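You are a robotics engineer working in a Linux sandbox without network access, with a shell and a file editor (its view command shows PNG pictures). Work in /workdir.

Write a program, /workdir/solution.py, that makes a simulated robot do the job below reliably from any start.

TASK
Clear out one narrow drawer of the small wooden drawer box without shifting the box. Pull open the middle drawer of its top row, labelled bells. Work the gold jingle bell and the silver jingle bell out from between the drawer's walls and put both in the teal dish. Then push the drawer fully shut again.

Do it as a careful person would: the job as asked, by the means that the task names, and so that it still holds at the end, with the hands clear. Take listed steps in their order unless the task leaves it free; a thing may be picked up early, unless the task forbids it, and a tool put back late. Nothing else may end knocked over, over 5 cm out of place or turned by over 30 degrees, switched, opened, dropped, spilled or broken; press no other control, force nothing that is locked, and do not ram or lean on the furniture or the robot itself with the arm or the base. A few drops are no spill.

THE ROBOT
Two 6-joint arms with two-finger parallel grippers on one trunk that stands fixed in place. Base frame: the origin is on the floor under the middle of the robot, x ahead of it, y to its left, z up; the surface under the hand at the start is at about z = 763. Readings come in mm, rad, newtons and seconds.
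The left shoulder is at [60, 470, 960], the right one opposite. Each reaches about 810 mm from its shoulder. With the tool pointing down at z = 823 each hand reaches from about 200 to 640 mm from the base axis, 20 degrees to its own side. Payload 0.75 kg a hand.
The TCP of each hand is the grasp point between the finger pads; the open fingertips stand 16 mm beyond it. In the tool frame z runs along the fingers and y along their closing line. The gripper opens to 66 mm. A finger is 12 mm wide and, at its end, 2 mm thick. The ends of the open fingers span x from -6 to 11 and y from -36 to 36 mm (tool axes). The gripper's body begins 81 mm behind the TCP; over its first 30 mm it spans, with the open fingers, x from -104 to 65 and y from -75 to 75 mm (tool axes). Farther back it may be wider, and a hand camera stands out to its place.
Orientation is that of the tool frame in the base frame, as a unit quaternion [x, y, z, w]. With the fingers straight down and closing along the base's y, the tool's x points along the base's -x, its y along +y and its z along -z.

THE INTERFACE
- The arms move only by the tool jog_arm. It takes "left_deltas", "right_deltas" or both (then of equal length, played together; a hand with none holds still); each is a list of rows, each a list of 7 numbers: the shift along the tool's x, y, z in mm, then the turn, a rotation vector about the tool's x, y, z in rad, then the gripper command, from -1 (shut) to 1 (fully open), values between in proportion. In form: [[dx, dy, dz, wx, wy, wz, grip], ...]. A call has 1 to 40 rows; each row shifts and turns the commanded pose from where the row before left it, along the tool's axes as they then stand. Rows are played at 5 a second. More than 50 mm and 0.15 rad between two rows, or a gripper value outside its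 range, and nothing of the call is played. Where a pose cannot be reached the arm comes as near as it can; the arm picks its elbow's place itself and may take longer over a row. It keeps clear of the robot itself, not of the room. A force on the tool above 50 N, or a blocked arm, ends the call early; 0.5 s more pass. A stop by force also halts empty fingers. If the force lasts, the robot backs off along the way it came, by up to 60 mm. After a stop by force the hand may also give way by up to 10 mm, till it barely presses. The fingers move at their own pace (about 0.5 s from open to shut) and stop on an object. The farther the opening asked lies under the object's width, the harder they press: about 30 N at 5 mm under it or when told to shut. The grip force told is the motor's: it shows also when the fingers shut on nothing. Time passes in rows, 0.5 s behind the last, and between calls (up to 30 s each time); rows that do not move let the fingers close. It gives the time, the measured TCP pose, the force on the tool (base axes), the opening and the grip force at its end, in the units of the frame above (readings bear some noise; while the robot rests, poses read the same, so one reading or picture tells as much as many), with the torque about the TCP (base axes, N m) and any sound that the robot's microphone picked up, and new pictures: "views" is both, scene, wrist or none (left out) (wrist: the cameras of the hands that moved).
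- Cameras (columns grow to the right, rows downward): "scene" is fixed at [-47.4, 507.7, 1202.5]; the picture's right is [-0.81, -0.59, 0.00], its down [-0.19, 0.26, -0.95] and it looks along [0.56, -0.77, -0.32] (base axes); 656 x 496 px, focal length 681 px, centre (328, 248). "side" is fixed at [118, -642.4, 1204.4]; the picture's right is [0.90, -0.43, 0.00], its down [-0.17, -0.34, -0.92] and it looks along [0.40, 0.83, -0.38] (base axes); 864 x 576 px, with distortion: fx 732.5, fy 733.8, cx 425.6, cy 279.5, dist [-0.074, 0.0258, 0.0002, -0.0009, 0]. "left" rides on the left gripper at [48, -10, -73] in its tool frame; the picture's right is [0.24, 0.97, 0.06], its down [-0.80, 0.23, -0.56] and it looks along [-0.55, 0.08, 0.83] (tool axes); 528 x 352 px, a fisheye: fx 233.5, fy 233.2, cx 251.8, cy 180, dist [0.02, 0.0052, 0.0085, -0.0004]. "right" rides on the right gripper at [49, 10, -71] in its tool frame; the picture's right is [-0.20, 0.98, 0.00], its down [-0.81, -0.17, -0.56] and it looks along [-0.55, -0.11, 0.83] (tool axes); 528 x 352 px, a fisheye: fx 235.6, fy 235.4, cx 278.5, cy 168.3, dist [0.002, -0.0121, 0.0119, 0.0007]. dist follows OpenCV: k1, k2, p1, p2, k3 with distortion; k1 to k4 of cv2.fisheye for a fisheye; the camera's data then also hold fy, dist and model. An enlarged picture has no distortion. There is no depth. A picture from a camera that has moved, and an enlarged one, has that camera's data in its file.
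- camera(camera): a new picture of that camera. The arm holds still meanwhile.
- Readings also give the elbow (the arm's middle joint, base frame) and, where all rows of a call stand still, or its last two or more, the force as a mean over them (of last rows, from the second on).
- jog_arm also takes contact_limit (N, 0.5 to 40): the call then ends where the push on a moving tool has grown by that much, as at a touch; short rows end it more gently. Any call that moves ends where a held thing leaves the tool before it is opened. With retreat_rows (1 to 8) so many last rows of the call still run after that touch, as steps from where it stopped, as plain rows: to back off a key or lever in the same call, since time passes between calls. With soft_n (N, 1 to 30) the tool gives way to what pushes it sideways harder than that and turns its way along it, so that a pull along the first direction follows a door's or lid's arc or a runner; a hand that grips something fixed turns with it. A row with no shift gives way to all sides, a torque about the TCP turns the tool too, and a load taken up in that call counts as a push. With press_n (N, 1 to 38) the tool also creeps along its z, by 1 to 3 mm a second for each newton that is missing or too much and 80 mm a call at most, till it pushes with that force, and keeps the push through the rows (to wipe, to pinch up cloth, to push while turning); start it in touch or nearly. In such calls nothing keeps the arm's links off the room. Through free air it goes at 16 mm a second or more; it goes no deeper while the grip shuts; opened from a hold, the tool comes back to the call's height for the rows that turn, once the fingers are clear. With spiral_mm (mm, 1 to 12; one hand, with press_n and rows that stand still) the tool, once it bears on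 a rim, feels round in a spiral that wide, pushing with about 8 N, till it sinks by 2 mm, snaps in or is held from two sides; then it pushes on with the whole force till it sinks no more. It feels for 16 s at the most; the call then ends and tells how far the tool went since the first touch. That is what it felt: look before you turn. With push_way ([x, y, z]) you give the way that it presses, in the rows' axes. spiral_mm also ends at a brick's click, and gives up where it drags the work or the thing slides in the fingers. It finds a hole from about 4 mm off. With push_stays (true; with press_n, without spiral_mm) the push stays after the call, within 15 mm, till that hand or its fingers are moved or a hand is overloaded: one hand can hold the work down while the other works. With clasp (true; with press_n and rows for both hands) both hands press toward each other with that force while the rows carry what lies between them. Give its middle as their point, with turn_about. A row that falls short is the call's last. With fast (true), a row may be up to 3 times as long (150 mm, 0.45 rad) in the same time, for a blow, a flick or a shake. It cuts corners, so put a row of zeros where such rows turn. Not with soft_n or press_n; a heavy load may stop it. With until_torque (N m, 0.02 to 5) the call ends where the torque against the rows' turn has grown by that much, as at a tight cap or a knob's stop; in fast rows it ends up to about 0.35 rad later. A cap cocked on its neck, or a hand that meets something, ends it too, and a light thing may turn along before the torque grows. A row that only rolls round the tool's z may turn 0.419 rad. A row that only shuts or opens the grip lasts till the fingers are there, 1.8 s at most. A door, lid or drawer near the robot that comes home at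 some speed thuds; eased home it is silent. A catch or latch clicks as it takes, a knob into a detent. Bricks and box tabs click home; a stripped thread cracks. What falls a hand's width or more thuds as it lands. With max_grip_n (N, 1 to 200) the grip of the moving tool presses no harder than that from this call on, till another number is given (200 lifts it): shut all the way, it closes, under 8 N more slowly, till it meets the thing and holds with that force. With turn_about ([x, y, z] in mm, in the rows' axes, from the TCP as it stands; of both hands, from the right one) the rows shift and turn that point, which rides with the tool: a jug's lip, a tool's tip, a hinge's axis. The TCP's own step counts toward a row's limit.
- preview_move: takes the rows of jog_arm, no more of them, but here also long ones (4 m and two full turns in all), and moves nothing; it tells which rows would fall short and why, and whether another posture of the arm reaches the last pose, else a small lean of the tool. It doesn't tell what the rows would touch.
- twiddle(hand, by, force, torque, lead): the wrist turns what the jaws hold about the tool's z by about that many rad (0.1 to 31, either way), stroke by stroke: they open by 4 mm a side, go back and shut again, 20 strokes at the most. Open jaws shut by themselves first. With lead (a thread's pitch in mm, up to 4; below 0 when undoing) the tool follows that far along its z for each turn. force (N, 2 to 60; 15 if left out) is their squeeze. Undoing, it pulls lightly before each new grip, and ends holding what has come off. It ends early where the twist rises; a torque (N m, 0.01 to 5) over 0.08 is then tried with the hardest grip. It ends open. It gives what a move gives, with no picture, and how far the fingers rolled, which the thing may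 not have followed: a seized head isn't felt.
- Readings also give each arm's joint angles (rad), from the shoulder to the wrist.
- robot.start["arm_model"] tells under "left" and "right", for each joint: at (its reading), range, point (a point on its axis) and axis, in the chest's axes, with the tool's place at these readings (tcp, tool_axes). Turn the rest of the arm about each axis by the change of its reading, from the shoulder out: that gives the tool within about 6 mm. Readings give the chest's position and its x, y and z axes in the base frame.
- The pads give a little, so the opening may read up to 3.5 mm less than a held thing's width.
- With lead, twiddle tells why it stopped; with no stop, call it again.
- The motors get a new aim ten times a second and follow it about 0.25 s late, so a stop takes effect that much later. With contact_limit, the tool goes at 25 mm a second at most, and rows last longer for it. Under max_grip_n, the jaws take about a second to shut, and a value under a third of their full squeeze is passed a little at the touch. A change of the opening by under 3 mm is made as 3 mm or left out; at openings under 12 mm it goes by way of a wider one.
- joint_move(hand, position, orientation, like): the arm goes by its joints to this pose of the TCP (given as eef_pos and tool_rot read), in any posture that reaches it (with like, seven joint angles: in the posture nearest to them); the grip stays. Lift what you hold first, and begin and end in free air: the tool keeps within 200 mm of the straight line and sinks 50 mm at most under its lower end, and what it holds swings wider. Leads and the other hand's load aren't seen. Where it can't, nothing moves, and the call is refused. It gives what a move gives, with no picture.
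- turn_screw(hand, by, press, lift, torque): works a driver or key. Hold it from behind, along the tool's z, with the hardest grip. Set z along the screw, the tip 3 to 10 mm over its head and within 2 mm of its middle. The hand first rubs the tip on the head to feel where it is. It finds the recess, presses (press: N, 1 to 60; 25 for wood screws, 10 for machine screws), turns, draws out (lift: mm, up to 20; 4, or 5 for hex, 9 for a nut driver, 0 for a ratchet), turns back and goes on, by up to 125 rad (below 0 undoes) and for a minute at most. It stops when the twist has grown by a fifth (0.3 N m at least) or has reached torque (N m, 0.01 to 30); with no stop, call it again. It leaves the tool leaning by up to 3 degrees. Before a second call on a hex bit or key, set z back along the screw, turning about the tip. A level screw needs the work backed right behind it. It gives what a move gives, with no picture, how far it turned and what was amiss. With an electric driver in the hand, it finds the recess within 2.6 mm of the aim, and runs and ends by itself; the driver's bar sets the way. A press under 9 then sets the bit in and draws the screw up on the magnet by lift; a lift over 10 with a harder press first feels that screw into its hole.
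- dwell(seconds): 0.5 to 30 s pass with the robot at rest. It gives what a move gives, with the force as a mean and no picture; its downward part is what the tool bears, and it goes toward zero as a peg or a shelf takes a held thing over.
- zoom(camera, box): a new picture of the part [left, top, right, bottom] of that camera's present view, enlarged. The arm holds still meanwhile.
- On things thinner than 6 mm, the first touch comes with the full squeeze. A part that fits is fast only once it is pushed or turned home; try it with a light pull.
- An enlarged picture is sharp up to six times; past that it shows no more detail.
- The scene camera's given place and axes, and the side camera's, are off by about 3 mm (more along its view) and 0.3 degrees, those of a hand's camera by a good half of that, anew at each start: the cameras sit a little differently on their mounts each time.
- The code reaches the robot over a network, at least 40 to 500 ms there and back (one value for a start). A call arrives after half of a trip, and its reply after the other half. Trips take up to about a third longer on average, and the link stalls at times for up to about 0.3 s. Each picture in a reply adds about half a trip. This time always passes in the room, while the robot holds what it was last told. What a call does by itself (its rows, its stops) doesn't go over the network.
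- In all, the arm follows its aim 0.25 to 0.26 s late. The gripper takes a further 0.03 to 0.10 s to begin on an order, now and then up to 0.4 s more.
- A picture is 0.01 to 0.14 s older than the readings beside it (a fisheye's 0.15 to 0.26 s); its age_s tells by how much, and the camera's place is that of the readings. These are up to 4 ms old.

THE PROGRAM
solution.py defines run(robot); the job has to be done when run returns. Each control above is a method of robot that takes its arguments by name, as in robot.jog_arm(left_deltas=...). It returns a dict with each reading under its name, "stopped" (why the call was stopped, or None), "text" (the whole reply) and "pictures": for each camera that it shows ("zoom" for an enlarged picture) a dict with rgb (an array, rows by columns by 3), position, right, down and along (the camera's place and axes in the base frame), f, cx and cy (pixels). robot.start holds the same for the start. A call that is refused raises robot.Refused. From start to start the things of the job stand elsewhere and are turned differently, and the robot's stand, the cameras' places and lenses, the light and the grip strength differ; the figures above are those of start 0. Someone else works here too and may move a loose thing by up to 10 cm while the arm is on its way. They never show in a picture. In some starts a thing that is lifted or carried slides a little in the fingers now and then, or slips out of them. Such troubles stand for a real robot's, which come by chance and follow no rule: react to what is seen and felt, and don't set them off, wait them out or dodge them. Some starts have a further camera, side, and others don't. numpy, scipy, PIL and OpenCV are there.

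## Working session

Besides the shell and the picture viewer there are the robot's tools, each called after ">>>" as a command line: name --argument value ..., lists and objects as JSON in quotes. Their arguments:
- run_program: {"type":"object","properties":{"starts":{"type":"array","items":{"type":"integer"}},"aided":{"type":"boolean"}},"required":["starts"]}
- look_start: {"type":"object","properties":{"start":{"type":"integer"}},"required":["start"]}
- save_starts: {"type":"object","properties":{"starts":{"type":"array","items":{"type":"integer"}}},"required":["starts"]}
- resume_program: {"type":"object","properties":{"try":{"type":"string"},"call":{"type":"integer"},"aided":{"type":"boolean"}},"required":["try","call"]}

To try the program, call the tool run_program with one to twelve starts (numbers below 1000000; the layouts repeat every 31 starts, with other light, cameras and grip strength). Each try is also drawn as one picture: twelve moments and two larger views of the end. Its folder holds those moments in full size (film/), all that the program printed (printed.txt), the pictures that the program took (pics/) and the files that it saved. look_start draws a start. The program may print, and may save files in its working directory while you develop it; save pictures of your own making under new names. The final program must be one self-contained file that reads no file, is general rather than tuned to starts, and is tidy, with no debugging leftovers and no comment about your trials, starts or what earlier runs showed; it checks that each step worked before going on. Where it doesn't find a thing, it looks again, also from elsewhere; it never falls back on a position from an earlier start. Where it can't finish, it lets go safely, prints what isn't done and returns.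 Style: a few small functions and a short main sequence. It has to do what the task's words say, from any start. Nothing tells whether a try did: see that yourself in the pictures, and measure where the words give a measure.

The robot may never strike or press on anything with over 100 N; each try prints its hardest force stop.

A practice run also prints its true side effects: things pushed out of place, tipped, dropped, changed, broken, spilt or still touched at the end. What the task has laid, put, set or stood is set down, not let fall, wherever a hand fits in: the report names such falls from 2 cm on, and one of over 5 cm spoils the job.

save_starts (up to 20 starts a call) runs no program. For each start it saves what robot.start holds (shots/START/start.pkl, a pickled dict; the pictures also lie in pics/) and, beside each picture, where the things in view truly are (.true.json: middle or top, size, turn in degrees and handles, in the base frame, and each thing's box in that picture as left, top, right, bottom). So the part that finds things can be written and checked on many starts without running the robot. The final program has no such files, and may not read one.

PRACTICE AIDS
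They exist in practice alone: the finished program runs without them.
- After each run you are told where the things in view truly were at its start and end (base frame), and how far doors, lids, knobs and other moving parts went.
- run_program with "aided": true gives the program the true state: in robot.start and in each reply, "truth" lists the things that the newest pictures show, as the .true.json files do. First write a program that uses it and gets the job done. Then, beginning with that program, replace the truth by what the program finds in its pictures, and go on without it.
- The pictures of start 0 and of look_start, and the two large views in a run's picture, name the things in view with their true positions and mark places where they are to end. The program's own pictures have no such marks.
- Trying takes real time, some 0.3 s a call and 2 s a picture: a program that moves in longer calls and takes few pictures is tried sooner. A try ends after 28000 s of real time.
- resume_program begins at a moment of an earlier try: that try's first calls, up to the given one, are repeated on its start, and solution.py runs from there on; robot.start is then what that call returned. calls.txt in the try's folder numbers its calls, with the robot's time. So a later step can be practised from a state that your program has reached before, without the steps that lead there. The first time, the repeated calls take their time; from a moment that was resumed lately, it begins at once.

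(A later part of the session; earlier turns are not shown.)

```bash
cd /workdir && cat src/a_geom.py src/b_box.py src/c_things.py
```

```text
"""Open the drawer labelled bells, put both jingle bells into the teal dish, shut the drawer.

One hand does the job. It first looks at the six drawer labels from several sides and so learns
where the box stands and by how much its own joint readings and camera place are off.

Places are in mm in the box frame unless said otherwise: the origin is where the knob meets the
front of the shut drawer, x points into the box, y to the left and z up.
"""
import itertools
from collections import namedtuple
from contextlib import contextmanager

import cv2
import numpy as np
from numpy.linalg import inv, norm
from scipy.ndimage import map_coordinates, maximum_filter
from scipy.optimize import differential_evolution, least_squares
from scipy.signal import fftconvolve
from scipy.spatial.transform import Rotation

LABEL = np.array([50.3, 14.5])
PITCH = np.array([93.33, 61.0])
LABELS = np.array([[0, column * PITCH[0], 22 - row * PITCH[1]] for row in (0, 1) for column in (1, 0, -1)])
BELLS_LABEL = 1
TABLE_Z, BOX_TOP, TRAVEL_Z = -85.0, 43.0, 64.0
KNOB_HEIGHT = 763 - TABLE_Z
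KNOB = np.array([-15.0, 0, 0])
FULL_SLIDE = 95.0
DRAWER_HALF_WIDTH, FRONT_THICKNESS = 40.4, 4.0
FLOOR_Z, WALL_TOP, FRONT_TOP = -15.0, 30.0, 35.0
BELL_WAIST = 7.8
DISH_FLOOR, DISH_HEIGHT = 5.0, 26.0

STEADYING_PUSH, BEARING_PUSH = 8.0, 8.0
LEAST_MERIT = -10.0
FULL_GAP = 66.0
FINGERTIP = np.array([3.2, 0, 16])
ARM_LENGTH, HAND_LENGTH = 605.8, 200.0
JOINT_STIFFNESS = np.array([70e3, 155e3, 160e3, 20e3, 40e3, 20e3])


class Unfinished(Exception):
    """A step of the job could not be done."""


# ---------------------------------------------------------------- geometry

def unit(v):
    return v / norm(v, axis=-1, keepdims=True)


def grid(*axes):
    return np.stack(np.meshgrid(*axes, indexing="ij"), axis=-1).reshape(-1, len(axes))


def pose(rotation, position):
    matrix = np.eye(4)
    matrix[:3, :3], matrix[:3, 3] = rotation, position
    return matrix


def apply(frame, points):
    return np.asarray(points, float) @ frame[:3, :3].T + frame[:3, 3]


def shifted(frame, by):
    return pose(frame[:3, :3], frame[:3, 3] + by)


def backed(tool, mm):
    return shifted(tool, -mm * tool[:3, 2])


def holding(axes, point, place):
    """The tool pose with these axes that has a point of the tool at a place."""
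    return pose(axes, place - axes @ point)


def nudge(step):
    """The pose that a shift and a rotation vector stand for."""
    return pose(Rotation.from_rotvec(step[3:6]).as_matrix(), step[:3])


def between(first, second):
    """The shift and rotation vector that lead from one pose to another, in the first one's axes."""
    change = inv(first) @ second
    return np.r_[change[:3, 3], Rotation.from_matrix(change[:3, :3]).as_rotvec()]


def stages(first, second, count):
    change = between(first, second)
    return [first @ nudge(change * (i + 1) / count) for i in range(count)]


def turn(axes, *degrees):
    return Rotation.from_euler(axes, np.transpose(degrees), degrees=True).as_matrix()


def attitude(pitch=0, lean=0, roll=0, heading=0):
    """Tool axes: fingers down, then swung toward the heading by pitch, to its left by lean, and rolled."""
    return turn("XYZ", 0, 0, heading) @ turn("XYZ", lean, 180 - pitch, roll)


class View:
    """A picture with its lens model. Points are in the camera's frame."""

    def __init__(self, picture):
        self.rgb = picture["rgb"].astype(np.float32)
        self.focal = np.array([picture["f"], picture.get("fy", picture["f"])])
        self.centre = np.array([picture["cx"], picture["cy"]]) - 0.5
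        axes = np.array([picture["right"], picture["down"], picture["along"]]).T
        self.told = pose(Rotation.from_matrix(axes).as_matrix(), picture["position"])
        k = picture.get("dist")
        if picture.get("model") == "fisheye":
            self.angles = a = np.linspace(0, 1.6, 1500)
            radii = a * (1 + k[0] * a**2 + k[1] * a**4 + k[2] * a**6 + k[3] * a**8)
        else:
            self.angles = np.linspace(0, 1.5, 1500)
            r = np.tan(self.angles)
            radii = r if k is None else r * (1 + k[0] * r**2 + k[1] * r**4 + k[4] * r**6)
        self.radii = np.maximum.accumulate(radii)

    def pixels(self, points):
        off_axis = np.hypot(points[..., 0], points[..., 1]) + 1e-9
        radius = np.interp(np.arctan2(off_axis, points[..., 2]), self.angles, self.radii)
        return points[..., :2] * (radius / off_axis)[..., None] * self.focal + self.centre

    def rays(self, pixels):
        flat = (np.asarray(pixels, float) - self.centre) / self.focal
        radius = norm(flat, axis=-1, keepdims=True) + 1e-9
        angle = np.interp(radius, self.radii, self.angles)
        return np.concatenate([flat * np.sin(angle) / radius, np.cos(angle)], axis=-1)

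    def sample(self, points):
        """The colours at a two-dimensional array of points; black outside the picture."""
        return cv2.remap(self.rgb, self.pixels(points).astype(np.float32), None, cv2.INTER_LINEAR)


# ---------------------------------------------------------------- seeing the box

def pale_patches(view):
    """Outlines, as rays, of convex patches that are less yellow than the wood round them."""
    rgb = cv2.GaussianBlur(view.rgb, (0, 0), 0.8)
    paleness = np.log((rgb[..., 2] + 8) / (rgb[..., 0] + 8))
    lit = cv2.morphologyEx(rgb[..., 2], cv2.MORPH_CLOSE, np.ones((3, 3))) > 40
    patches = []
    for level in np.arange(-0.7, 0.15, 0.05):
        mask = ((paleness > level) & lit).astype(np.uint8)
        for contour in cv2.findContours(mask, cv2.RETR_LIST, cv2.CHAIN_APPROX_SIMPLE)[0]:
            area = -cv2.contourArea(contour, oriented=True)
            if 25 < area < 30000 and area > 0.75 * cv2.contourArea(hull := cv2.convexHull(contour)[:, 0]):
                patches.append(view.rays(hull + 0.5 * unit(hull - hull.mean(0))))
    return patches


def label_sightings(patches, facing):
    """Middles of the patches that have a label's shape if the box has these axes; ranged by width."""
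    middles = []
    for rays in (patch @ facing for patch in patches):
        if rays[:, 0].min() > 0.15:
            m = cv2.moments((1000 * rays[:, 1:] / rays[:, :1]).astype(np.float32))
            width, height = np.sqrt(12 * np.array([m["mu20"], m["mu02"]]) / m["m00"])
            if 2.2 < width / height < 5 and m["mu11"] ** 2 < 0.36 * m["mu20"] * m["mu02"]:
                middles.append(np.array([1000, m["m10"] / m["m00"], m["m01"] / m["m00"]]) * LABEL[0] / width)
    return np.reshape(middles, (-1, 3))


def find_labels(view, facings):
    """The box's rough pose in the camera's frame, and which labels show; facings are axes to try."""
    patches, best = pale_patches(view), (1.5, None, np.zeros(6, bool), None)
    for facing in facings:
        seen = label_sightings(patches, facing)
        for middle, label in itertools.product(seen, LABELS):
            scale = middle[0] / seen[:, :1]
            misfit = norm((LABELS - label + middle)[:, None] - seen * scale, axis=2) + 60 * abs(np.log(scale.T))
            support = np.clip(1 - (misfit.min(1) / 30) ** 2, 0, 1)
            if support.sum() > best[0]:
                best = (support.sum(), pose(facing, facing @ (middle - label)), support > 0,
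                        unit(seen[misfit.argmin(1)]) @ facing.T)
    _, box, shown, rays = best
    if box is None:
        return None, shown

    def errors(step):
        off = unit(apply(box @ nudge(step), LABELS[shown])) - rays[shown]
        return np.r_[off.ravel() / 0.004, step / [100, 100, 100, 0.06, 0.06, 0.2]]

    return box @ nudge(least_squares(errors, np.zeros(6), loss="soft_l1").x), shown


def label_edges(middles):
    """Points on the outlines of labels, with the outline's direction and the outward one."""
    marks = [([0, y, side], [0, 1, 0], [0, 0, side]) for y in np.linspace(-0.88, 0.88, 10) for side in (1, -1)]
    marks += [([0, side, z], [0, 0, 1], [0, side, 0]) for z in np.linspace(-0.6, 0.6, 4) for side in (1, -1)]
    spots, along, outward = np.tile(np.array(marks, float), (len(middles), 1, 1)).transpose(1, 0, 2)
    return np.repeat(middles, len(marks), axis=0) + spots * np.r_[0, LABEL / 2], along, outward


def trace_edges(view, frame, edges, reach, channel=2):
    """Where the picture darkens outward within reach pixels of each edge: pixel, normal, found."""
    points, along, outward = edges
    at = view.pixels(apply(frame, points))
    tangent = unit(view.pixels(apply(frame, points + along)) - at + 1e-9)
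    normal = np.c_[-tangent[:, 1], tangent[:, 0]]
    normal *= np.sign(np.sum(normal * (view.pixels(apply(frame, points + outward)) - at), axis=1))[:, None]
    steps = np.arange(-reach - 1, reach + 1.01, 0.25)
    lines = at[:, None] + steps[:, None] * normal[:, None]
    profile = np.mean([map_coordinates(view.rgb[..., channel], (lines + side * tangent[:, None]).T[::-1],
                                       order=1, cval=np.nan).T for side in (-1, 0, 1)], axis=0)
    drop = np.nan_to_num(profile[:, :-8] - profile[:, 8:])
    index, top = drop.argmax(1), drop.max(1)
    found = (top > 8) & (top > 0.15 * profile[np.arange(len(at)), index]) & (index % (drop.shape[1] - 1) > 0)
    near = abs(np.arange(drop.shape[1]) - index[:, None]) <= 6
    weight = np.clip(drop - 0.7 * top[:, None], 0, None) * near + 1e-9
    return at + (weight @ steps[4:-4] / weight.sum(1))[:, None] * normal, normal, found


def fit_labels(view, box):
    """Fit the box's pose to the labels of the other drawers: edge points that agree, pose, covariance."""
    edges = label_edges(np.delete(LABELS, BELLS_LABEL, axis=0))
    for reach in (4, 2.5, 2):
        pixels, normal, found = trace_edges(view, box, edges, reach)

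        def errors(step):
            off = np.sum((view.pixels(apply(nudge(step) @ box, edges[0])) - pixels) * normal, axis=1)
            return np.r_[off[found] / 0.3, step / [30, 30, 30, 0.1, 0.1, 0.1]]

        fit = least_squares(errors, np.zeros(6), loss="soft_l1", x_scale=[1, 1, 1, 0.005, 0.005, 0.005])
        box = nudge(fit.x) @ box
    return np.sum(abs(fit.fun[:-6]) < 1.7), box, 4 * inv(fit.jac.T @ fit.jac)


def label_slide(view, box):
    """How far the drawer is out, going by its label; None if the label does not show."""
    slides = np.arange(-4, 100, 0.1)
    points, _, outward = label_edges(LABELS[[BELLS_LABEL]])
    inner, outer = (view.sample(apply(box, points + side * outward - slides[:, None, None] * [1, 0, 0]))[..., 2]
                    for side in (-1.2, 1.2))
    contrast = np.mean((inner - outer) / (np.median(inner, axis=1).max() + 1), axis=1)
    weight = np.clip(contrast - 0.8 * contrast.max(), 0, None) * (abs(slides - slides[contrast.argmax()]) < 3)
    print('  label contrast %.2f' % contrast.max(), 'slide %.1f' % (weight @ slides / weight.sum()))  #DEV
    return weight @ slides / weight.sum() if contrast.max() > 0.12 else None


def fingertip_shift(view, mount):
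    """How many pixels the shut fingertips show from where this camera mount puts them, or None."""
    along = np.repeat([[0.2, 0.443, -1], [0.2, -0.443, -1]], 10, axis=0)
    points = np.repeat([[8.4, 0.5, 16], [8.4, -0.5, 16]], 10, axis=0) + along * np.tile(np.r_[3:33:10j], 2)[:, None]
    pixels, normal, found = trace_edges(view, inv(mount), (points, along, np.array([-1, 0, 0])), 16, channel=0)
    off = np.sum((pixels - view.pixels(apply(inv(mount), points))) * normal, axis=1)
    shift = least_squares(lambda s: (normal @ s - off) * found, np.zeros(2), loss="soft_l1", f_scale=0.3).x
    agree = found & (abs(normal @ shift - off) < 1.5)
    return shift if agree.reshape(2, -1).sum(1).min() >= 7 else None


# ---------------------------------------------------------------- seeing the bells and the dish

def top_view(view, camera, middle, span, grain):
    """The picture laid on the level plane through middle: the plane's points and their colours."""
    steps = np.arange(-span, span, grain)
    points = middle + grid(steps, steps, [0]).reshape(len(steps), len(steps), 3)
    return points, view.sample(apply(inv(camera), points))


def edge_field(colours):
    """Edges as complex numbers, at twice the gradient's angle and of size near 1 where they are clear."""
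    logs = np.log(cv2.GaussianBlur(colours, (0, 0), 1.2) + 20)
    layers = logs.mean(2), logs[..., 0] - logs[..., 2]
    edges = sum((np.gradient(layer, axis=0) + 1j * np.gradient(layer, axis=1)) ** 2 for layer in layers)
    return edges / (abs(edges) + 6 * np.median(abs(edges[colours.any(2)])) + 1e-9)


def ring_fit(edges, radius, grain, blur):
    """For each point, the share of the circle round it that edges run along."""
    steps = grain * np.arange(-int(1.3 * radius / grain) - 4, int(1.3 * radius / grain) + 5)
    offsets = steps[:, None] + 1j * steps
    ring = np.exp(-((abs(offsets) - radius) / blur) ** 2 - 2j * np.angle(offsets))
    return fftconvolve(edges, ring / abs(ring).sum(), "same").real


def bell_sightings(view, camera, middle, span, grain=0.25):
    """What has a bell's waist, shoulder and stub near middle, as rows x, y, z, radius, likeness."""
    radii, fits = np.arange(7, 10.6, 0.25), 0
    for height, share, weight in ((10.4, 0.19, 0.2), (5.3, 0.7, 0.5), (0, 1, 1)):
        points, colours = top_view(view, camera, middle + [0, 0, height], span, grain)
        edges = edge_field(colours)
        fits += weight * np.array([ring_fit(edges, share * radius, grain, 0.45) for radius in radii])
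    likeness = fits.max(0)
    peaks = (likeness == maximum_filter(likeness, int(18 / grain))) & (likeness > 0.25)
    return np.c_[points[peaks], radii[fits.argmax(0)[peaks]], likeness[peaks]]


def dish_sighting(view, camera, middle):
    """The teal disc of the dish's size near middle, as x, y, z, radius; None if none shows."""
    points, colours = top_view(view, camera, np.r_[middle[:2], TABLE_Z + DISH_HEIGHT], 250, 1.0)
    red, green, blue = np.log(cv2.GaussianBlur(colours, (0, 0), 1.0) + 8).transpose(2, 0, 1)
    teal = np.clip((np.minimum(green - red, blue - red + 0.2) - 0.08) / 0.15, 0, 1)
    soft = cv2.GaussianBlur(teal, (0, 0), 1.5)
    edges = (np.gradient(soft, axis=0) + 1j * np.gradient(soft, axis=1)) ** 2
    radii = np.arange(40.0, 57)
    fits = np.array([ring_fit(edges / (abs(edges) + 0.003), radius, 1.0, 2.0) for radius in radii])
    fits *= cv2.blur(teal, (60, 60)) > 0.3
    size, row, column = np.unravel_index(fits.argmax(), fits.shape)
    print('  dish %.2f' % fits.max(), points[row, column], radii[size], 'colour %.2f %.2f' % ((green - red)[row, column], (blue - red)[row, column]))  #DEV
    return np.r_[points[row, column], radii[size]] if fits.max() > 0.3 else None
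```

```bash
cd /workdir && cat src/d_arm.py src/e_plan.py
```

```text
# ---------------------------------------------------------------- the arm

class Chain:
    """The arm's kinematics in the base frame."""

    def __init__(self, start, side):
        model, chest = start["arm_model"][side], pose(np.array(start["chest axes"]).T, start["chest position"])
        self.moving = np.ptp(model["range"], axis=1) > 0
        self.limits = (np.array(model["range"])[self.moving] + [0.08, -0.08]).T
        self.home = np.array(model["at"])[self.moving]
        self.points = apply(chest, model["point"])[self.moving]
        self.axes = unit(np.array(model["axis"])[self.moving] @ chest[:3, :3].T)
        self.tool = chest @ pose(Rotation.from_matrix(np.array(model["tool_axes"]).T).as_matrix(), model["tcp"])
        self.shoulder = self.points[1]

    def links(self, joints):
        turns = Rotation.from_rotvec(self.axes * (joints - self.home)[:, None]).as_matrix()
        return list(itertools.accumulate((pose(r, p - r @ p) for r, p in zip(turns, self.points)), np.matmul))

    def forward(self, joints):
        return self.links(joints)[-1] @ self.tool

    def effect(self, joints):
        """The tool's pose, and how each joint shifts and turns it (turns scaled by the hand's length)."""
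        links = self.links(joints)
        tool = links[-1] @ self.tool
        axes = np.array([link[:3, :3] @ axis for link, axis in zip(links, self.axes)])
        levers = tool[:3, 3] - [apply(link, point) for link, point in zip(links, self.points)]
        return tool, np.hstack([np.cross(axes, levers), HAND_LENGTH * axes])

    def solve(self, goal, joints):
        """Joint angles for a tool pose, found from the given ones, and the remaining miss."""
        for _ in range(60):
            tool, effect = self.effect(joints)
            twist = Rotation.from_matrix(goal[:3, :3] @ tool[:3, :3].T).as_rotvec()
            miss = np.r_[goal[:3, 3] - tool[:3, 3], HAND_LENGTH * twist]
            if norm(miss) < 0.02:
                break
            step = np.linalg.solve(effect @ effect.T + 25 * np.eye(6), effect @ miss)
            joints = np.clip(joints + step * min(1, 0.3 / abs(step).max()), *self.limits)
        return joints, norm(miss)

    def posture(self, goal):
        """Joint angles for a tool pose with the wrist bent downward, or None if it is out of reach."""
        if norm(apply(goal, [0, 0, -HAND_LENGTH]) - self.shoulder) < ARM_LENGTH - 2:
            for roll in (0, 2, -2):
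                joints, miss = self.solve(goal, np.r_[self.home[:5], roll])
                if miss < 0.1 and joints[4] > 0.25 and abs(joints[3]) < 2:
                    return joints
        return None


class Calibration:
    """A Kalman estimate of the box's place (4 numbers), the joints' zeros (6) and the camera's mount (6)."""

    def __init__(self, chain, told_mount, box):
        self.chain, self.told_mount = chain, told_mount
        self.state = np.r_[box[:3, 3], np.arctan2(box[1, 0], box[0, 0]), np.zeros(12)]
        self.cov = np.diag(np.r_[40, 40, 40, 0.2, 0.025, 0.01, 0.015, [0.05] * 3, 2.5, 2.5, 5, [0.003] * 3] ** 2)

    def parts(self, state=None):
        state = self.state if state is None else state
        return nudge(np.r_[state[:3], 0, 0, state[3]]), state[4:10], self.told_mount @ nudge(state[10:])

    def camera(self, joints, state=None):
        box, zeros, mount = self.parts(state)
        return inv(box) @ self.chain.forward(joints + zeros) @ mount

    def loosen_box(self, mm):
        self.cov[:4, :4] += np.diag([mm, mm, 0, mm / 150]) ** 2

    def weigh(self, errors):
        """The state and covariance after a measurement, and how surprising it was."""
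        spread = np.linalg.cholesky(self.cov)
        fit = least_squares(lambda z: np.r_[z, errors(self.state + spread @ z)], np.zeros(16), method="lm")
        return self.state + spread @ fit.x, spread @ inv(fit.jac.T @ fit.jac) @ spread.T, 2 * fit.cost

    def add_box(self, joints, seen, cov):
        """Take in the box's pose as the camera saw it, unless that contradicts what is known."""
        whiten = inv(np.linalg.cholesky(cov + np.diag([0.4] * 3 + [0.002] * 3) ** 2))
        state, cov, surprise = self.weigh(lambda s: whiten @ between(inv(seen), self.camera(joints, s)))
        if surprise < 40:
            self.state, self.cov = state, cov
        self.surprise = surprise  #DEV
        return surprise < 40

    def add_fingertips(self, view):
        def tip(state):
            return view.pixels(apply(inv(self.parts(state)[2]), [12, 0, -2]))

        shift = fingertip_shift(view, self.parts()[2])
        if shift is not None:
            seen = tip(self.state) + shift
            self.state, self.cov, _ = self.weigh(lambda s: (tip(s) - seen) / [0.7, 2.0])


class Hand:
    """One arm with its gripper and camera."""

    def __init__(self, robot, side):
        self.robot, self.side, self.reply = robot, side, robot.start
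        self.chain, self.outward = Chain(robot.start, side), 1 if side == "left" else -1
        self.aim, self.gap = self.told(), FULL_GAP
        self.view = View(robot.start["pictures"][side])
        self.fit = Calibration(self.chain, inv(self.aim) @ self.view.told, np.eye(4))
        # Friction: how far (rad) each joint's command has to lead when it goes down or up. Adapted on the way.
        self.lead = np.array([[-3, -26, -7, -2, -6, -4], [2, 8, 8, 4, 0, 2]]) / 1000
        self.strain, self.parked, self.other = np.zeros(6), False, None

    def reading(self, name):
        return np.array(self.reply[f"{self.side}_{name}"], float)

    def told(self):
        return pose(Rotation.from_quat(self.reading("tool_rot")).as_matrix(), self.reading("eef_pos"))

    def joints(self):
        return self.chain.solve(self.told(), self.reading("joint angles")[self.chain.moving])[0]

    def camera(self):
        return self.fit.camera(self.joints())

    def mount(self):
        return self.fit.parts()[2]

    def tool(self):
        return self.camera() @ inv(self.mount())

    def shoulder(self):
        return apply(inv(self.fit.parts()[0]), self.chain.shoulder)

    def reaches(self, goal):
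        return self.chain.posture(self.fit.parts()[0] @ goal) is not None

    def play(self, aims):
        """Command these poses (base frame, as the motors read them) in turn. False if that was cut short."""
        path = [self.aim]
        for aim in aims:
            change = between(path[-1], aim)
            path += stages(path[-1], aim, int(max(norm(change[:3]) / 48, norm(change[3:]) / 0.145)) + 1)
        for first in range(0, len(path) - 1, 40):
            legs = list(zip(path[first:], path[first + 1:first + 41]))
            rows = [[*between(*leg).tolist(), 2 * self.gap / FULL_GAP - 1] for leg in legs]
            self.reply, self.aim = self.robot.jog_arm(**{f"{self.side}_deltas": rows}), legs[-1][1]
            if self.reply["stopped"]:
                print('STOP', self.reply["stopped"])  #DEV
                told, passed = self.told(), [aim for leg in legs for aim in stages(*leg, 25)]
                self.aim = min(passed, key=lambda aim: norm(between(aim, told) * [1, 1, 1, 30, 30, 30]))
                return False
            if "out of reach" in self.reply["text"]:
                print('STOP', self.reply["text"])  #DEV
                self.aim = self.chain.forward(self.joints() + self.lead.mean(0))
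                return False
        return True

    def move(self, goal, step=25.0, push=None):
        """Take the TCP straight to a pose, by step mm a row, leading each joint by its friction.

        In touch with something, push is the force (N) that the tool is to end with.
        """
        box, zeros, _ = self.fit.parts()
        goal, first = box @ goal, self.joints() + zeros
        last, origin = self.chain.posture(goal), self.chain.forward(first)[:3, 3]
        if last is None:
            raise Unfinished(f"the {self.side} hand does not reach far enough")
        force = np.zeros(3) if push is None else box[:3, :3] @ push
        before, self.strain = self.strain, self.chain.effect(last)[1][:, :3] @ force / JOINT_STIFFNESS
        count = 1 + int(max(norm(goal[:3, 3] - origin) / step, abs(last - first).max() / 0.12,
                            abs(self.strain - before).max() / 0.012))
        joints, lead, way, aims = first, self.lead.mean(0), np.zeros(6), []
        for share in np.arange(1, count + 1) / count:
            blend = first + share * (last - first)
            target = pose(self.chain.forward(blend)[:3, :3], origin + share * (goal[:3, 3] - origin))
            following = self.chain.solve(target, blend)[0]
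            way = np.where(abs(following - joints) * count > 0.0015, np.sign(following - joints), way)
            joints, lead = following, np.select([way < 0, way > 0], self.lead, lead)
            aims.append(self.chain.forward(joints - zeros + lead + before + share * (self.strain - before)))
        arrived, self.parked = self.play(aims + aims[-1:]), False
        reached = self.joints() + zeros
        if arrived and push is None:
            learnt = 0.4 * np.clip(last - reached, -0.006, 0.006) * (way * (reached - first) > 0.005)
            self.lead += learnt * [way < 0, way > 0]
        print('  move', self.side[0], (inv(box) @ goal)[:3, 3], 'err', (self.tool() - inv(box) @ goal)[:3, 3], 'F', self.reading('ft_force'), 'gap', self.reading('finger_gap'), 't', self.reply['t'], '#', len(self.robot.log) - 1)  #DEV
        self.robot.note(goal=inv(box) @ goal, tool=self.tool(), way=way, q=last, lead=lead, reached=reached, first=first, step=step)  #DEV
        return arrived

    def settle(self, goal, step=25.0, within=(1.0, 1.0, 1.5)):
        """Move, then correct until the TCP is as near as asked along each axis."""
        for _ in range(4):
            if not self.move(goal, step):
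                return False
            if np.all(abs(self.tool()[:3, 3] - goal[:3, 3]) < within):
                break
        return True

    def grip(self, gap):
        self.gap = float(gap)
        self.play([self.aim] * 2)
        print('  grip', gap, self.reading('finger_gap'), self.reading('grasp_force'))  #DEV
        return self.reading("finger_gap")

    def picture(self):
        self.view = View(self.robot.camera(camera=self.side)["pictures"][self.side])
        self.robot.note(cam=self.camera(), tool=self.tool(), gap=self.reading('finger_gap'))  #DEV
        return self.view

    def close_up(self, points):
        """An enlarged picture that takes in these points."""
        pixels = self.view.pixels(apply(inv(self.camera()), points))
        size = np.array(self.view.rgb.shape[1::-1])
        low = np.clip(pixels.min(0), 0, size - 40)
        high = np.clip(pixels.max(0), low + 40, size)
        reply = self.robot.zoom(camera=self.side, box=[int(v) for v in (*low, *high)])
        self.robot.note(cam=self.camera(), tool=self.tool(), gap=self.reading('finger_gap'))  #DEV
        return View(reply["pictures"]["zoom"])

    def sight_box(self):
        """Take a picture and refine the calibration by it. Gives the box's pose in the camera's frame, or None."""
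        view, expected = self.picture(), inv(self.camera())
        guesses = [expected]
        found, shown = find_labels(view, [expected[:3, :3]])
        if shown.sum() >= 5:
            guesses.append(found)
        elif found is not None:
            slip = np.round(between(found, expected)[1:3] / PITCH) * PITCH
            guesses.append(found @ pose(np.eye(3), [0, *slip]))
        agreeing, box, cov = max((fit_labels(view, guess) for guess in guesses), key=lambda fit: fit[0])
        before = self.tool()  #DEV
        taken = agreeing >= 40 and self.fit.add_box(self.joints(), box, cov)
        if agreeing >= 70 and not taken:
            self.fit.loosen_box(50)
            taken = self.fit.add_box(self.joints(), box, cov)
        if self.reading("finger_gap") < 0.5:
            self.fit.add_fingertips(view)
        print('  sight', agreeing, taken, 'chi %.0f' % getattr(self.fit, 'surprise', 0), 'jump', (self.tool() - before)[:3, 3], 'box', self.fit.state[:3], 'zeros', self.fit.state[4:10] * 1000, 'mount', self.fit.state[10:13])  #DEV
        self.robot.note(cam=self.camera(), tool=self.tool(), seen=box, agreeing=agreeing)  #DEV
        return box if taken else None

    def face(self, eye, target, roll=0):
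        """Take the camera to eye, with the target showing beside the fingertips. False if out of reach."""
        way = unit(np.subtract(target, eye))
        lean, pitch = np.degrees([np.arcsin(way[1]), np.arctan2(way[0], -way[2])])
        axes = turn("YX", -pitch, lean) @ turn("YZY", 180, roll, 10)
        goal = pose(axes, eye - axes @ self.mount()[:3, 3])
        return self.reaches(goal) and self.take_turn().move(goal, 35)

    def own_side(self, x, y, z):
        """A place whose y counts toward this hand's side."""
        return np.array([x, y * self.outward, z], float)

    def heading(self, place):
        """The direction from the shoulder to a place, in degrees."""
        x, y, _ = place - self.shoulder()
        return np.degrees(np.arctan2(y, x))

    def park(self):
        rest = inv(self.fit.parts()[0]) @ pose(attitude(), self.own_side(280, 420, 1050))
        self.parked = self.parked or self.move(rest, 40)

    def take_turn(self):
        self.other.park()
        return self


# ---------------------------------------------------------------- finding room for the hand

Plan = namedtuple("Plan", "merit hand tool hover point spot gap")


def hand_outline(gap):
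    """Points on the fingers' edges, tips first, and with a margin round the gripper's body and cameras."""
    fingers = [[x, side * (gap / 2 + y), FINGERTIP[2] - back] for back in range(0, 72, 3) for side in (1, -1)
               for x in (-1.5 - 0.38 * back, 8.2 + 0.2 * back) for y in (0, min(0.6 + 0.44 * back, 27))]
    body = grid([-35, 0, 35], np.r_[-85:85:9j], [-65, -110])
    cameras = grid([30, 68], [-30, 0, 30], [-53, -90]), grid([-110, -70, 35], [-40, 0, 40], [-95, -135, -175])
    return np.vstack([fingers, body, *cameras])


def clearance(points, slide, dish, bells):
    """How far points lie outside the box, its knobs, the drawer's walls, the dish's wall and the bells."""
    x, y, z = np.moveaxis(points, -1, 0)
    side, front = DRAWER_HALF_WIDTH, -slide
    blocks = [(-0.5, 136, -143, 143, BOX_TOP), (-21, 0, side, 102, 10), (front - 21, front, -10, 10, 10),
              (front, 0, side, side + 14, WALL_TOP), (front - 10, front + FRONT_THICKNESS, -side, side + 4, FRONT_TOP)]
    spaces = [np.max([near - x, x - far, inner - abs(y), abs(y) - outer, z - top - 1], axis=0)
              for near, far, inner, outer, top in blocks]
    beyond, above = np.hypot(x - dish[0], y - dish[1]) - dish[3], z - dish[2]
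    spaces.append(np.max([above - 3, beyond - 3, 0.8 * (0.7 * above - beyond - 2)], axis=0))
    return np.min(spaces + [norm(points - bell[:3], axis=-1) - bell[3] for bell in bells], axis=0)


def arm_discomfort(wrists, axes):
    """A penalty for wrist places (from the shoulder) and tool axes that are near or past the arm's limits."""
    stretch, elbow_axis = norm(wrists, axis=1), unit(np.cross([0, 0, 1], wrists))
    droop = np.arccos(np.minimum(stretch / ARM_LENGTH, 1))[:, None]
    forearm = np.cos(droop) * unit(wrists) + np.sin(droop) * np.cross(elbow_axis, unit(wrists))
    wrist_axis = np.cross(forearm, axes[..., 2])
    excess = [0.05 * (stretch - ARM_LENGTH + 20), stretch - ARM_LENGTH + 7,
              100 * (0.35 - np.sum(wrist_axis * elbow_axis, axis=1)),
              100 * (-0.4 - np.sum(forearm * axes[..., 2], axis=1)),
              300 * (-0.94 - np.sum(unit(wrist_axis) * axes[..., 1], axis=1))]
    return np.maximum(excess, 0).sum(0)


def plan_reach(hand, spot, ground, gap, room, held=None):
    """The best way to have the fingers round spot: to take a bell there, or to set down one held as planned."""
    outline, heading, shoulder = hand_outline(gap), hand.heading(spot), hand.shoulder()

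    def poses(choices):
        pitch, lean, roll, across, depth = choices
        axes = attitude(pitch, lean, roll, heading)
        point = FINGERTIP + np.c_[across, np.zeros_like(depth), -depth]
        place = spot - np.einsum("nij,nj->ni", axes, point)
        way_out = axes[..., 2] / axes[:, 2, 2:] if ground > FLOOR_Z - 1 else np.array([0, 0, 1])
        return axes, point, place, place + way_out * (TRAVEL_Z - spot[2])

    def cost(choices):
        axes, _, place, hover = poses(choices)
        points = outline @ axes.transpose(0, 2, 1) + place[:, None]
        across, depth = choices[3:]
        upright = [0, 0, -1] if held is None else held.tool[2, :3]
        return (np.logaddexp(0, (4 - room(points).min(1)) / 1.5) * 1.5
                + np.maximum(ground + 0.5 - points[..., 2].min(1), 0) * 2
                + norm(axes[:, 2] - upright, axis=1) * 2
                + (0.15 * across**2 + 0.25 * (6.5 - depth) ** 2) * (held is None)
                + sum(arm_discomfort(at - HAND_LENGTH * axes[..., 2] - shoulder, axes) for at in (place, hover)))

    across, _, depth = (0, 0, 0) if held is None else (held.point - FINGERTIP) * [1, 1, -1]
    hold = [(-3.5, 3.5), (3, 6.5)] if held is None else [(across, across + 0.01), (depth - 1, depth - 0.99)]
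    best = min((differential_evolution(cost, [(-35, 50), (-40, 40), (roll, roll + 90), *hold], popsize=16, maxiter=50,
                                       seed=0, polish=False, vectorized=True, updating="deferred")
                for roll in (-180, -90, 0, 90)), key=lambda result: result.fun)
    axes, point, place, hover = (part[0] for part in poses(best.x[:, None]))
    print('  plan', hand.side, spot, 'merit %.1f' % -best.fun, best.x, 'room %.1f' % room(outline @ axes.T + place).min())  #DEV
    return Plan(-best.fun, hand, pose(axes, place), pose(axes, hover), point, spot, gap)
```

```bash
cd /workdir && cat src/f_drawer.py src/g_bells.py src/h_main.py dev/wrap.py dev/full.py
```

```text
# ---------------------------------------------------------------- the box and its drawer

def find_box(left, right):
    """Look along the table until the box shows. Gives its rough pose in the base frame."""
    for x, y, hand in itertools.product((500, 620), (40, 280, 520, 760), (left, right)):
        if hand.face(hand.own_side(x - 260, y + 30, KNOB_HEIGHT + 170), hand.own_side(x, y, KNOB_HEIGHT)):
            view, camera = hand.picture(), hand.camera()
            box, shown = find_labels(view, [camera[:3, :3].T @ turn("XYZ", 0, 0, yaw) for yaw in (0, -20, 20)])
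            if shown.sum() >= 5:
                agreeing, box, _ = fit_labels(view, box)
                print('  find', agreeing, (camera @ box)[:3, 3])  #DEV
                if agreeing >= 50:
                    return camera @ box
    raise Unfinished("the drawer box is nowhere to be seen")


def survey(hand, box):
    """Calibrate a hand on the box's labels, seen from several sides. False if too few sides showed."""
    hand.fit, hand.gap, sightings = Calibration(hand.chain, hand.fit.told_mount, box), 0.0, 0
    for *eye, roll in ((-220, 70, 150, 0), (-160, 150, 120, 0), (-210, 60, 70, 30), (-200, 0, 70, 0),
                       (-180, -60, 130, -30), (-140, 20, 180, -50), (-170, 90, 130, -40), (-130, 50, 170, -100)):
        if hand.face(hand.own_side(*eye), [0, 0, -8], roll * hand.outward):
            sightings += hand.sight_box() is not None
    return sightings >= 3


@contextmanager
def box_steadied(helper):
    """Meanwhile the helping hand, if there is one, presses lightly on the box's top. Gives whether it does."""
    if helper is not None:
        spot = helper.own_side(45, 100, BOX_TOP + 4)
        for tilt in (30, 40, 50):
            touch = holding(attitude(tilt, heading=helper.heading(spot)), FINGERTIP, spot)
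            if helper.reaches(shifted(touch, [0, 0, 30])):
                helper.gap = 0.0
                helper.take_turn().move(backed(touch, 80))
                helper.move(shifted(touch, [0, 0, 12]), 12)
                helper.move(shifted(touch, [0, 0, 1]), 4)
                helper.move(touch, push=[0, 0, -STEADYING_PUSH])
                try:
                    yield abs(helper.tool()[2, 3] - touch[2, 3]) < 8
                finally:
                    helper.move(helper.tool(), push=[0, 0, 0])
                    helper.move(shifted(touch, [0, 0, 20]), 5)
                    helper.move(backed(touch, 80))
                    helper.park()
                return
    yield False


def measure_slide(hand, expected):
    """Look how far the drawer is out."""
    for x, y, z in ((-130, 10, 150), (-170, 40, 170), (-230, 0, 130)):
        if hand.face(hand.own_side(x - expected, y, z), [-expected / 2, 0, 0]):
            box = hand.sight_box()
            if box is not None and (slide := label_slide(hand.view, box)) is not None:
                return slide
    raise Unfinished("the drawer's label does not show")


def knob_grasp(slide):
    return holding(attitude(50), FINGERTIP - [0, 0, 8], KNOB - [slide, 0, 0])


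def work_knob(hand, slide, to, steadied):
    """Take the knob, run the drawer from one slide to another and let go.

    With no hand on the box, bearing down on the knob gives the box its hold on the table.
    """
    hand.gap, grasp = 36.0, knob_grasp(slide)
    hand.move(shifted(grasp, [-45, 0, 15]))
    hand.settle(shifted(grasp, [-15, 0, 3]), 8)
    hand.fit.loosen_box(1)
    hand.sight_box()
    hand.settle(grasp, 4, (1.5, 0.5, 1.5))
    if 6 < hand.grip(0) < 19:
        push, way = [0, 0, 0 if steadied else -BEARING_PUSH], np.sign(to - slide)
        almost = knob_grasp(to - way * min(15, abs(to - slide)))
        hand.move(hand.tool(), push=push)
        rep(hand.robot)  #DEV
        if hand.move(almost, 4, push):
            rep(hand.robot)  #DEV
            lag = np.clip(hand.tool()[0, 3] - almost[0, 3], -6, 6)
            hand.move(knob_grasp(to + lag), 1, push)
        rep(hand.robot)  #DEV
        hand.move(hand.tool(), push=[0, 0, 0])
    hand.grip(36)
    hand.move(shifted(hand.tool(), [-25, 0, 10]), 8)
    hand.move(shifted(hand.tool(), [0, 0, 90]))
    rep(hand.robot)  #DEV


def run_drawer(hands, slide, to, within):
    """Pull or push the drawer till it is seen to be within so many mm of a slide. Gives the slide."""
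    worker, helper = (*hands, None)[:2]
    for attempt in range(4):
        slide = measure_slide(worker, slide)
        rep(worker.robot)  #DEV
        if abs(slide - to) <= within or attempt == 3:
            return slide
        with box_steadied(helper) as steadied:
            rep(worker.robot)  #DEV
            beyond = (2 if steadied else 0.5) + attempt
            work_knob(worker, slide, to + np.sign(to - slide) * beyond, steadied)
        for hand in hands:
            hand.fit.loosen_box(1.5)
        slide = to


# ---------------------------------------------------------------- the bells

def views_onto(hands, target):
    """Take a camera to one place after another above the target, and give the hand that is there."""
    nearest_first = sorted(hands, key=lambda hand: norm(hand.shoulder() - target))
    for back, hand, (aside, roll) in itertools.product((0, 35, 100), nearest_first, ((15, 140), (-15, 80))):
        heading = hand.heading(target)
        eye = np.r_[target[:2], TRAVEL_Z + 85] + turn("XYZ", 0, 0, heading) @ [-back, aside, 0]
        if hand.face(eye, target, roll - heading):
            hand.sight_box()
            yield hand


def look_for_bells(hands, middle, span):
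    """The bells that show from two sides within span of middle, likeliest first: x, y, z, radius."""
    corners = middle + grid([-span - 8, span + 8], [-span - 8, span + 8], [0])
    seen = [bell_sightings(hand.close_up(corners), hand.camera(), middle, span + 12)
            for hand in itertools.islice(views_onto(hands, middle), 2)]
    if len(seen) < 2:
        return []
    bells = [(one + other) / 2 for one, other in itertools.product(*seen) if norm((one - other)[:2]) < 4]
    print('  bells near', middle, *[str(b.round(2).tolist()) for b in bells]); rep(hands[0].robot)  #DEV
    return [bell[:4] for bell in sorted(bells, key=lambda bell: -bell[4])
            if bell[4] > 0.5 and abs(bell[:2] - middle[:2]).max() < span]


def look_for_dish(hands, place):
    sightings = (dish_sighting(hand.view, hand.camera(), place) for hand in views_onto(hands, np.r_[place[:2], TABLE_Z]))
    return next((dish for dish in itertools.islice(sightings, 2) if dish is not None), None)


def find_dish(hands, near):
    """Look for the dish, first near a place and then farther round, till it is seen from above."""
    places = sorted(grid([-150, 20], np.r_[-300:301:150]), key=lambda place: norm(place - near[:2]))
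    for place in [near[:2], *places]:
        dish = look_for_dish(hands, place)
        if dish is not None and norm(dish[:2] - place) > 40:
            dish = look_for_dish(hands, dish)
        if dish is not None:
            return dish
    raise Unfinished("the teal dish is nowhere to be seen")


def search_table(hands, near, dish):
    """Look over the table for a bell that has slipped away."""
    places = grid([-170, -55, 60], np.r_[-345:346:115], [TABLE_Z + BELL_WAIST])
    for place in sorted(places, key=lambda place: norm((place - near)[:2])):
        if clearance(place, 0, dish + [0, 0, -100, 0], []) > 0:
            strays = [bell for bell in look_for_bells(hands, place, 65) if norm((bell - dish)[:2]) > dish[3] - 8]
            if strays:
                return strays[:1]
    return []


def drawer_middle(slide):
    return np.array([(FRONT_THICKNESS - slide) / 2, 0, FLOOR_Z + BELL_WAIST])


def dish_middle(dish):
    return np.r_[dish[:2], TABLE_Z + DISH_FLOOR + BELL_WAIST]


def plan_setting_down(grasp, middle, slide, dish, bells):
    """Plan to set the bell down near middle, clear of the bells that lie about."""
    spots = middle + grid(np.r_[-16:17:4], np.r_[-16:17:4], [0])
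    spot = max(spots, key=lambda spot: min([27, *(norm(spot - bell[:3]) for bell in bells)]) - 0.2 * norm(spot - middle))
    return plan_reach(grasp.hand, spot, spot[2] - BELL_WAIST, 27, lambda at: clearance(at, slide, dish, bells), grasp)


def plan_delivery(grasp, slide, dish, delivered):
    middle = dish_middle(dish) - [0 if delivered else 12, 0, 0]
    return plan_setting_down(grasp, middle, slide, dish, delivered)


def choose_grasp(hands, bells, slide, dish, delivered):
    """The best of the hands' ways to take one of the bells; a hand that also reaches the dish is preferred."""
    grasps = []
    for hand, bell in itertools.product(hands, bells):
        others = [other for other in bells if other is not bell]
        grasps.append(plan_reach(hand, bell[:3], bell[2] - BELL_WAIST, 2 * bell[3] + 6.5,
                                 lambda at: clearance(at, slide, dish, others)))
    grasps = [grasp for grasp in grasps if grasp.merit > LEAST_MERIT]
    if not grasps:
        raise Unfinished("a bell lies where the fingers do not fit")
    return max(grasps, key=lambda grasp: grasp.merit + max(plan_delivery(grasp, slide, dish, delivered).merit / 2, -2.5))


def holds_bell(hand):
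    return 8 < hand.reading("finger_gap") < 23


def take_bell(grasp):
    """Go in along the fingers, close on the bell and lift it out. True if it is in the hand then."""
    hand = grasp.hand.take_turn()
    way_out = unit((grasp.hover - grasp.tool)[:3, 3])
    hand.gap = grasp.gap
    hand.move(grasp.hover)
    hand.sight_box()
    if all(hand.settle(shifted(grasp.tool, way_out * short), step, within)
           for short, step, within in ((28, 12, 3), (12, 5, (0.9, 0.9, 2)), (0, 3, (1.5, 1.5, 2)))):
        rep(hand.robot)  #DEV
        hand.grip(0)
        rep(hand.robot)  #DEV
    hand.move(shifted(grasp.tool, way_out * 20), 4)
    hand.settle(grasp.hover, 10, 8)
    rep(hand.robot)  #DEV
    return hand.gap == 0 and holds_bell(hand)


def set_down(plan):
    hand = plan.hand
    if hand.move(shifted(plan.tool, unit((plan.hover - plan.tool)[:3, 3]) * 14), 12):
        hand.move(plan.tool, 4)
    rep(hand.robot)  #DEV
    hand.grip(plan.gap)
    hand.move(shifted(plan.tool, unit((plan.hover - plan.tool)[:3, 3]) * 20), 5)
    hand.move(plan.hover)
    rep(hand.robot)  #DEV


def deliver(grasp, slide, dish, delivered, waiting):
    """Carry the bell to the dish, looking on the way whether that still stands there, and set it down.

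    If this hand does not reach the dish, it leaves the bell in the middle of the drawer for the other one.
    """
    hand = grasp.hand
    for _ in range(4):
        plan = plan_delivery(grasp, slide, dish, delivered)
        if plan.merit < LEAST_MERIT / 2:
            break
        for stop in (plan.hover, shifted(plan.tool, [0, 0, 45])):
            hand.move(stop, 18)
            if not holds_bell(hand):
                return hand.move(shifted(hand.tool(), [0, 0, plan.hover[2, 3] - hand.tool()[2, 3]]))
            seen = dish_sighting(hand.picture(), hand.camera(), dish)
            if seen is None or norm((seen - dish)[:2]) > 7:
                break
        else:
            return set_down(plan)
        hand.move(plan.hover)
        seen = find_dish([hand], dish) if seen is None else seen
        dish, delivered = seen, [bell + np.r_[(seen - dish)[:2], 0, 0] for bell in delivered]
    plan = plan_setting_down(grasp, drawer_middle(slide), slide, dish, waiting)
    hand.move(plan.hover, 18)
    return set_down(plan)


def clear_drawer(hands, slide):
    """Move bells until both are seen in the dish."""
    dish = last_place = drawer_middle(slide)
    for _ in range(10):
        dish = find_dish(hands, dish)
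        delivered = look_for_bells(hands, dish_middle(dish), dish[3] - 10)
        if len(delivered) >= 2:
            return
        bells = look_for_bells(hands, drawer_middle(slide), 38)[:2] or search_table(hands, last_place, dish)
        if not bells:
            break
        grasp = choose_grasp(hands, bells, slide, dish, delivered)
        print('## grasp', grasp.hand.side, grasp.spot, 'merit %.1f' % grasp.merit)  #DEV
        if take_bell(grasp):
            deliver(grasp, slide, dish, delivered, [bell for bell in bells if norm(bell[:3] - grasp.spot) > 1])
        last_place = grasp.hand.tool()[:3, 3]
    raise Unfinished("not both bells are in the dish")


# ---------------------------------------------------------------- the job

def ready_hands(left, right):
    """Find the box and calibrate on it. Gives the hands that can work there, the nearer one first."""
    box = find_box(left, right)
    hands = sorted((hand for hand in (left, right) if survey(hand, box)), key=lambda hand: norm(hand.shoulder()))
    if not hands:
        raise Unfinished("the drawer box is out of reach")
    return hands


def run(robot):
    left, right = Hand(robot, "left"), Hand(robot, "right")
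    left.other, right.other = right, left
    try:
        hands = ready_hands(left, right)
        slide = run_drawer(hands, 0, FULL_SLIDE, 3)
        if slide < 80:
            raise Unfinished("the drawer does not open")
        for hand in hands[1:]:
            measure_slide(hand, slide)
        clear_drawer(hands, slide)
        if run_drawer(hands, slide, 0, 1) > 2:
            raise Unfinished("the drawer is not fully shut")
    except (Unfinished, robot.Refused) as trouble:
        print("Not done:", trouble)
    left.park()
    right.park()


import pickle, contextlib, traceback
np.set_printoptions(suppress=True,precision=1,linewidth=250)
class Log:
    def __init__(s, robot):
        s.r=robot; s.log=[('start',{},robot.start)]; s.start=robot.start; s.Refused=robot.Refused
    def __getattr__(s,n):
        def f(**k):
            out=getattr(s.r,n)(**k); s.log.append((n,k,out))
            for key in out:
                if 'sound' in key or 'hear' in key: print('SOUND',key,out[key])
            return out
        return f
    def note(s,**k): s.log[-1][1].update(k)
def truth(r): return {x['name']:x for x in r.get('truth',[])}
def true_box(r):
    t=truth(r); a=t['bells drawer']['axis']
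    R=Rotation.from_euler('z',np.arctan2(-a[1],-a[0])).as_matrix()
    return pose(R,np.array(t['bells drawer']['handles'][0])+R@[15+t['bells drawer']['now'],0,0])
def rep(robot):
    r=robot.log[-1][2]
    if 'truth' not in r: return
    B=inv(true_box(robot.start))
    print('   TRUTH #%d'%(len(robot.log)-1),*[f"{x['name'][:4]} {apply(B,x['centre'])} {x.get('now',x.get('tilt'))}" for x in r['truth'] if 'bell' in x['name'] or 'box' in x['name'] or 'dish' in x['name']])
job=run
def run(robot):
    robot=Log(robot)
    with open('out.txt','w') as f, contextlib.redirect_stdout(f):
        try: main(robot)
        except Exception: traceback.print_exc(file=f)
    pickle.dump(robot.log,open('log.pkl','wb'))
def main(robot):
    job(robot)
```

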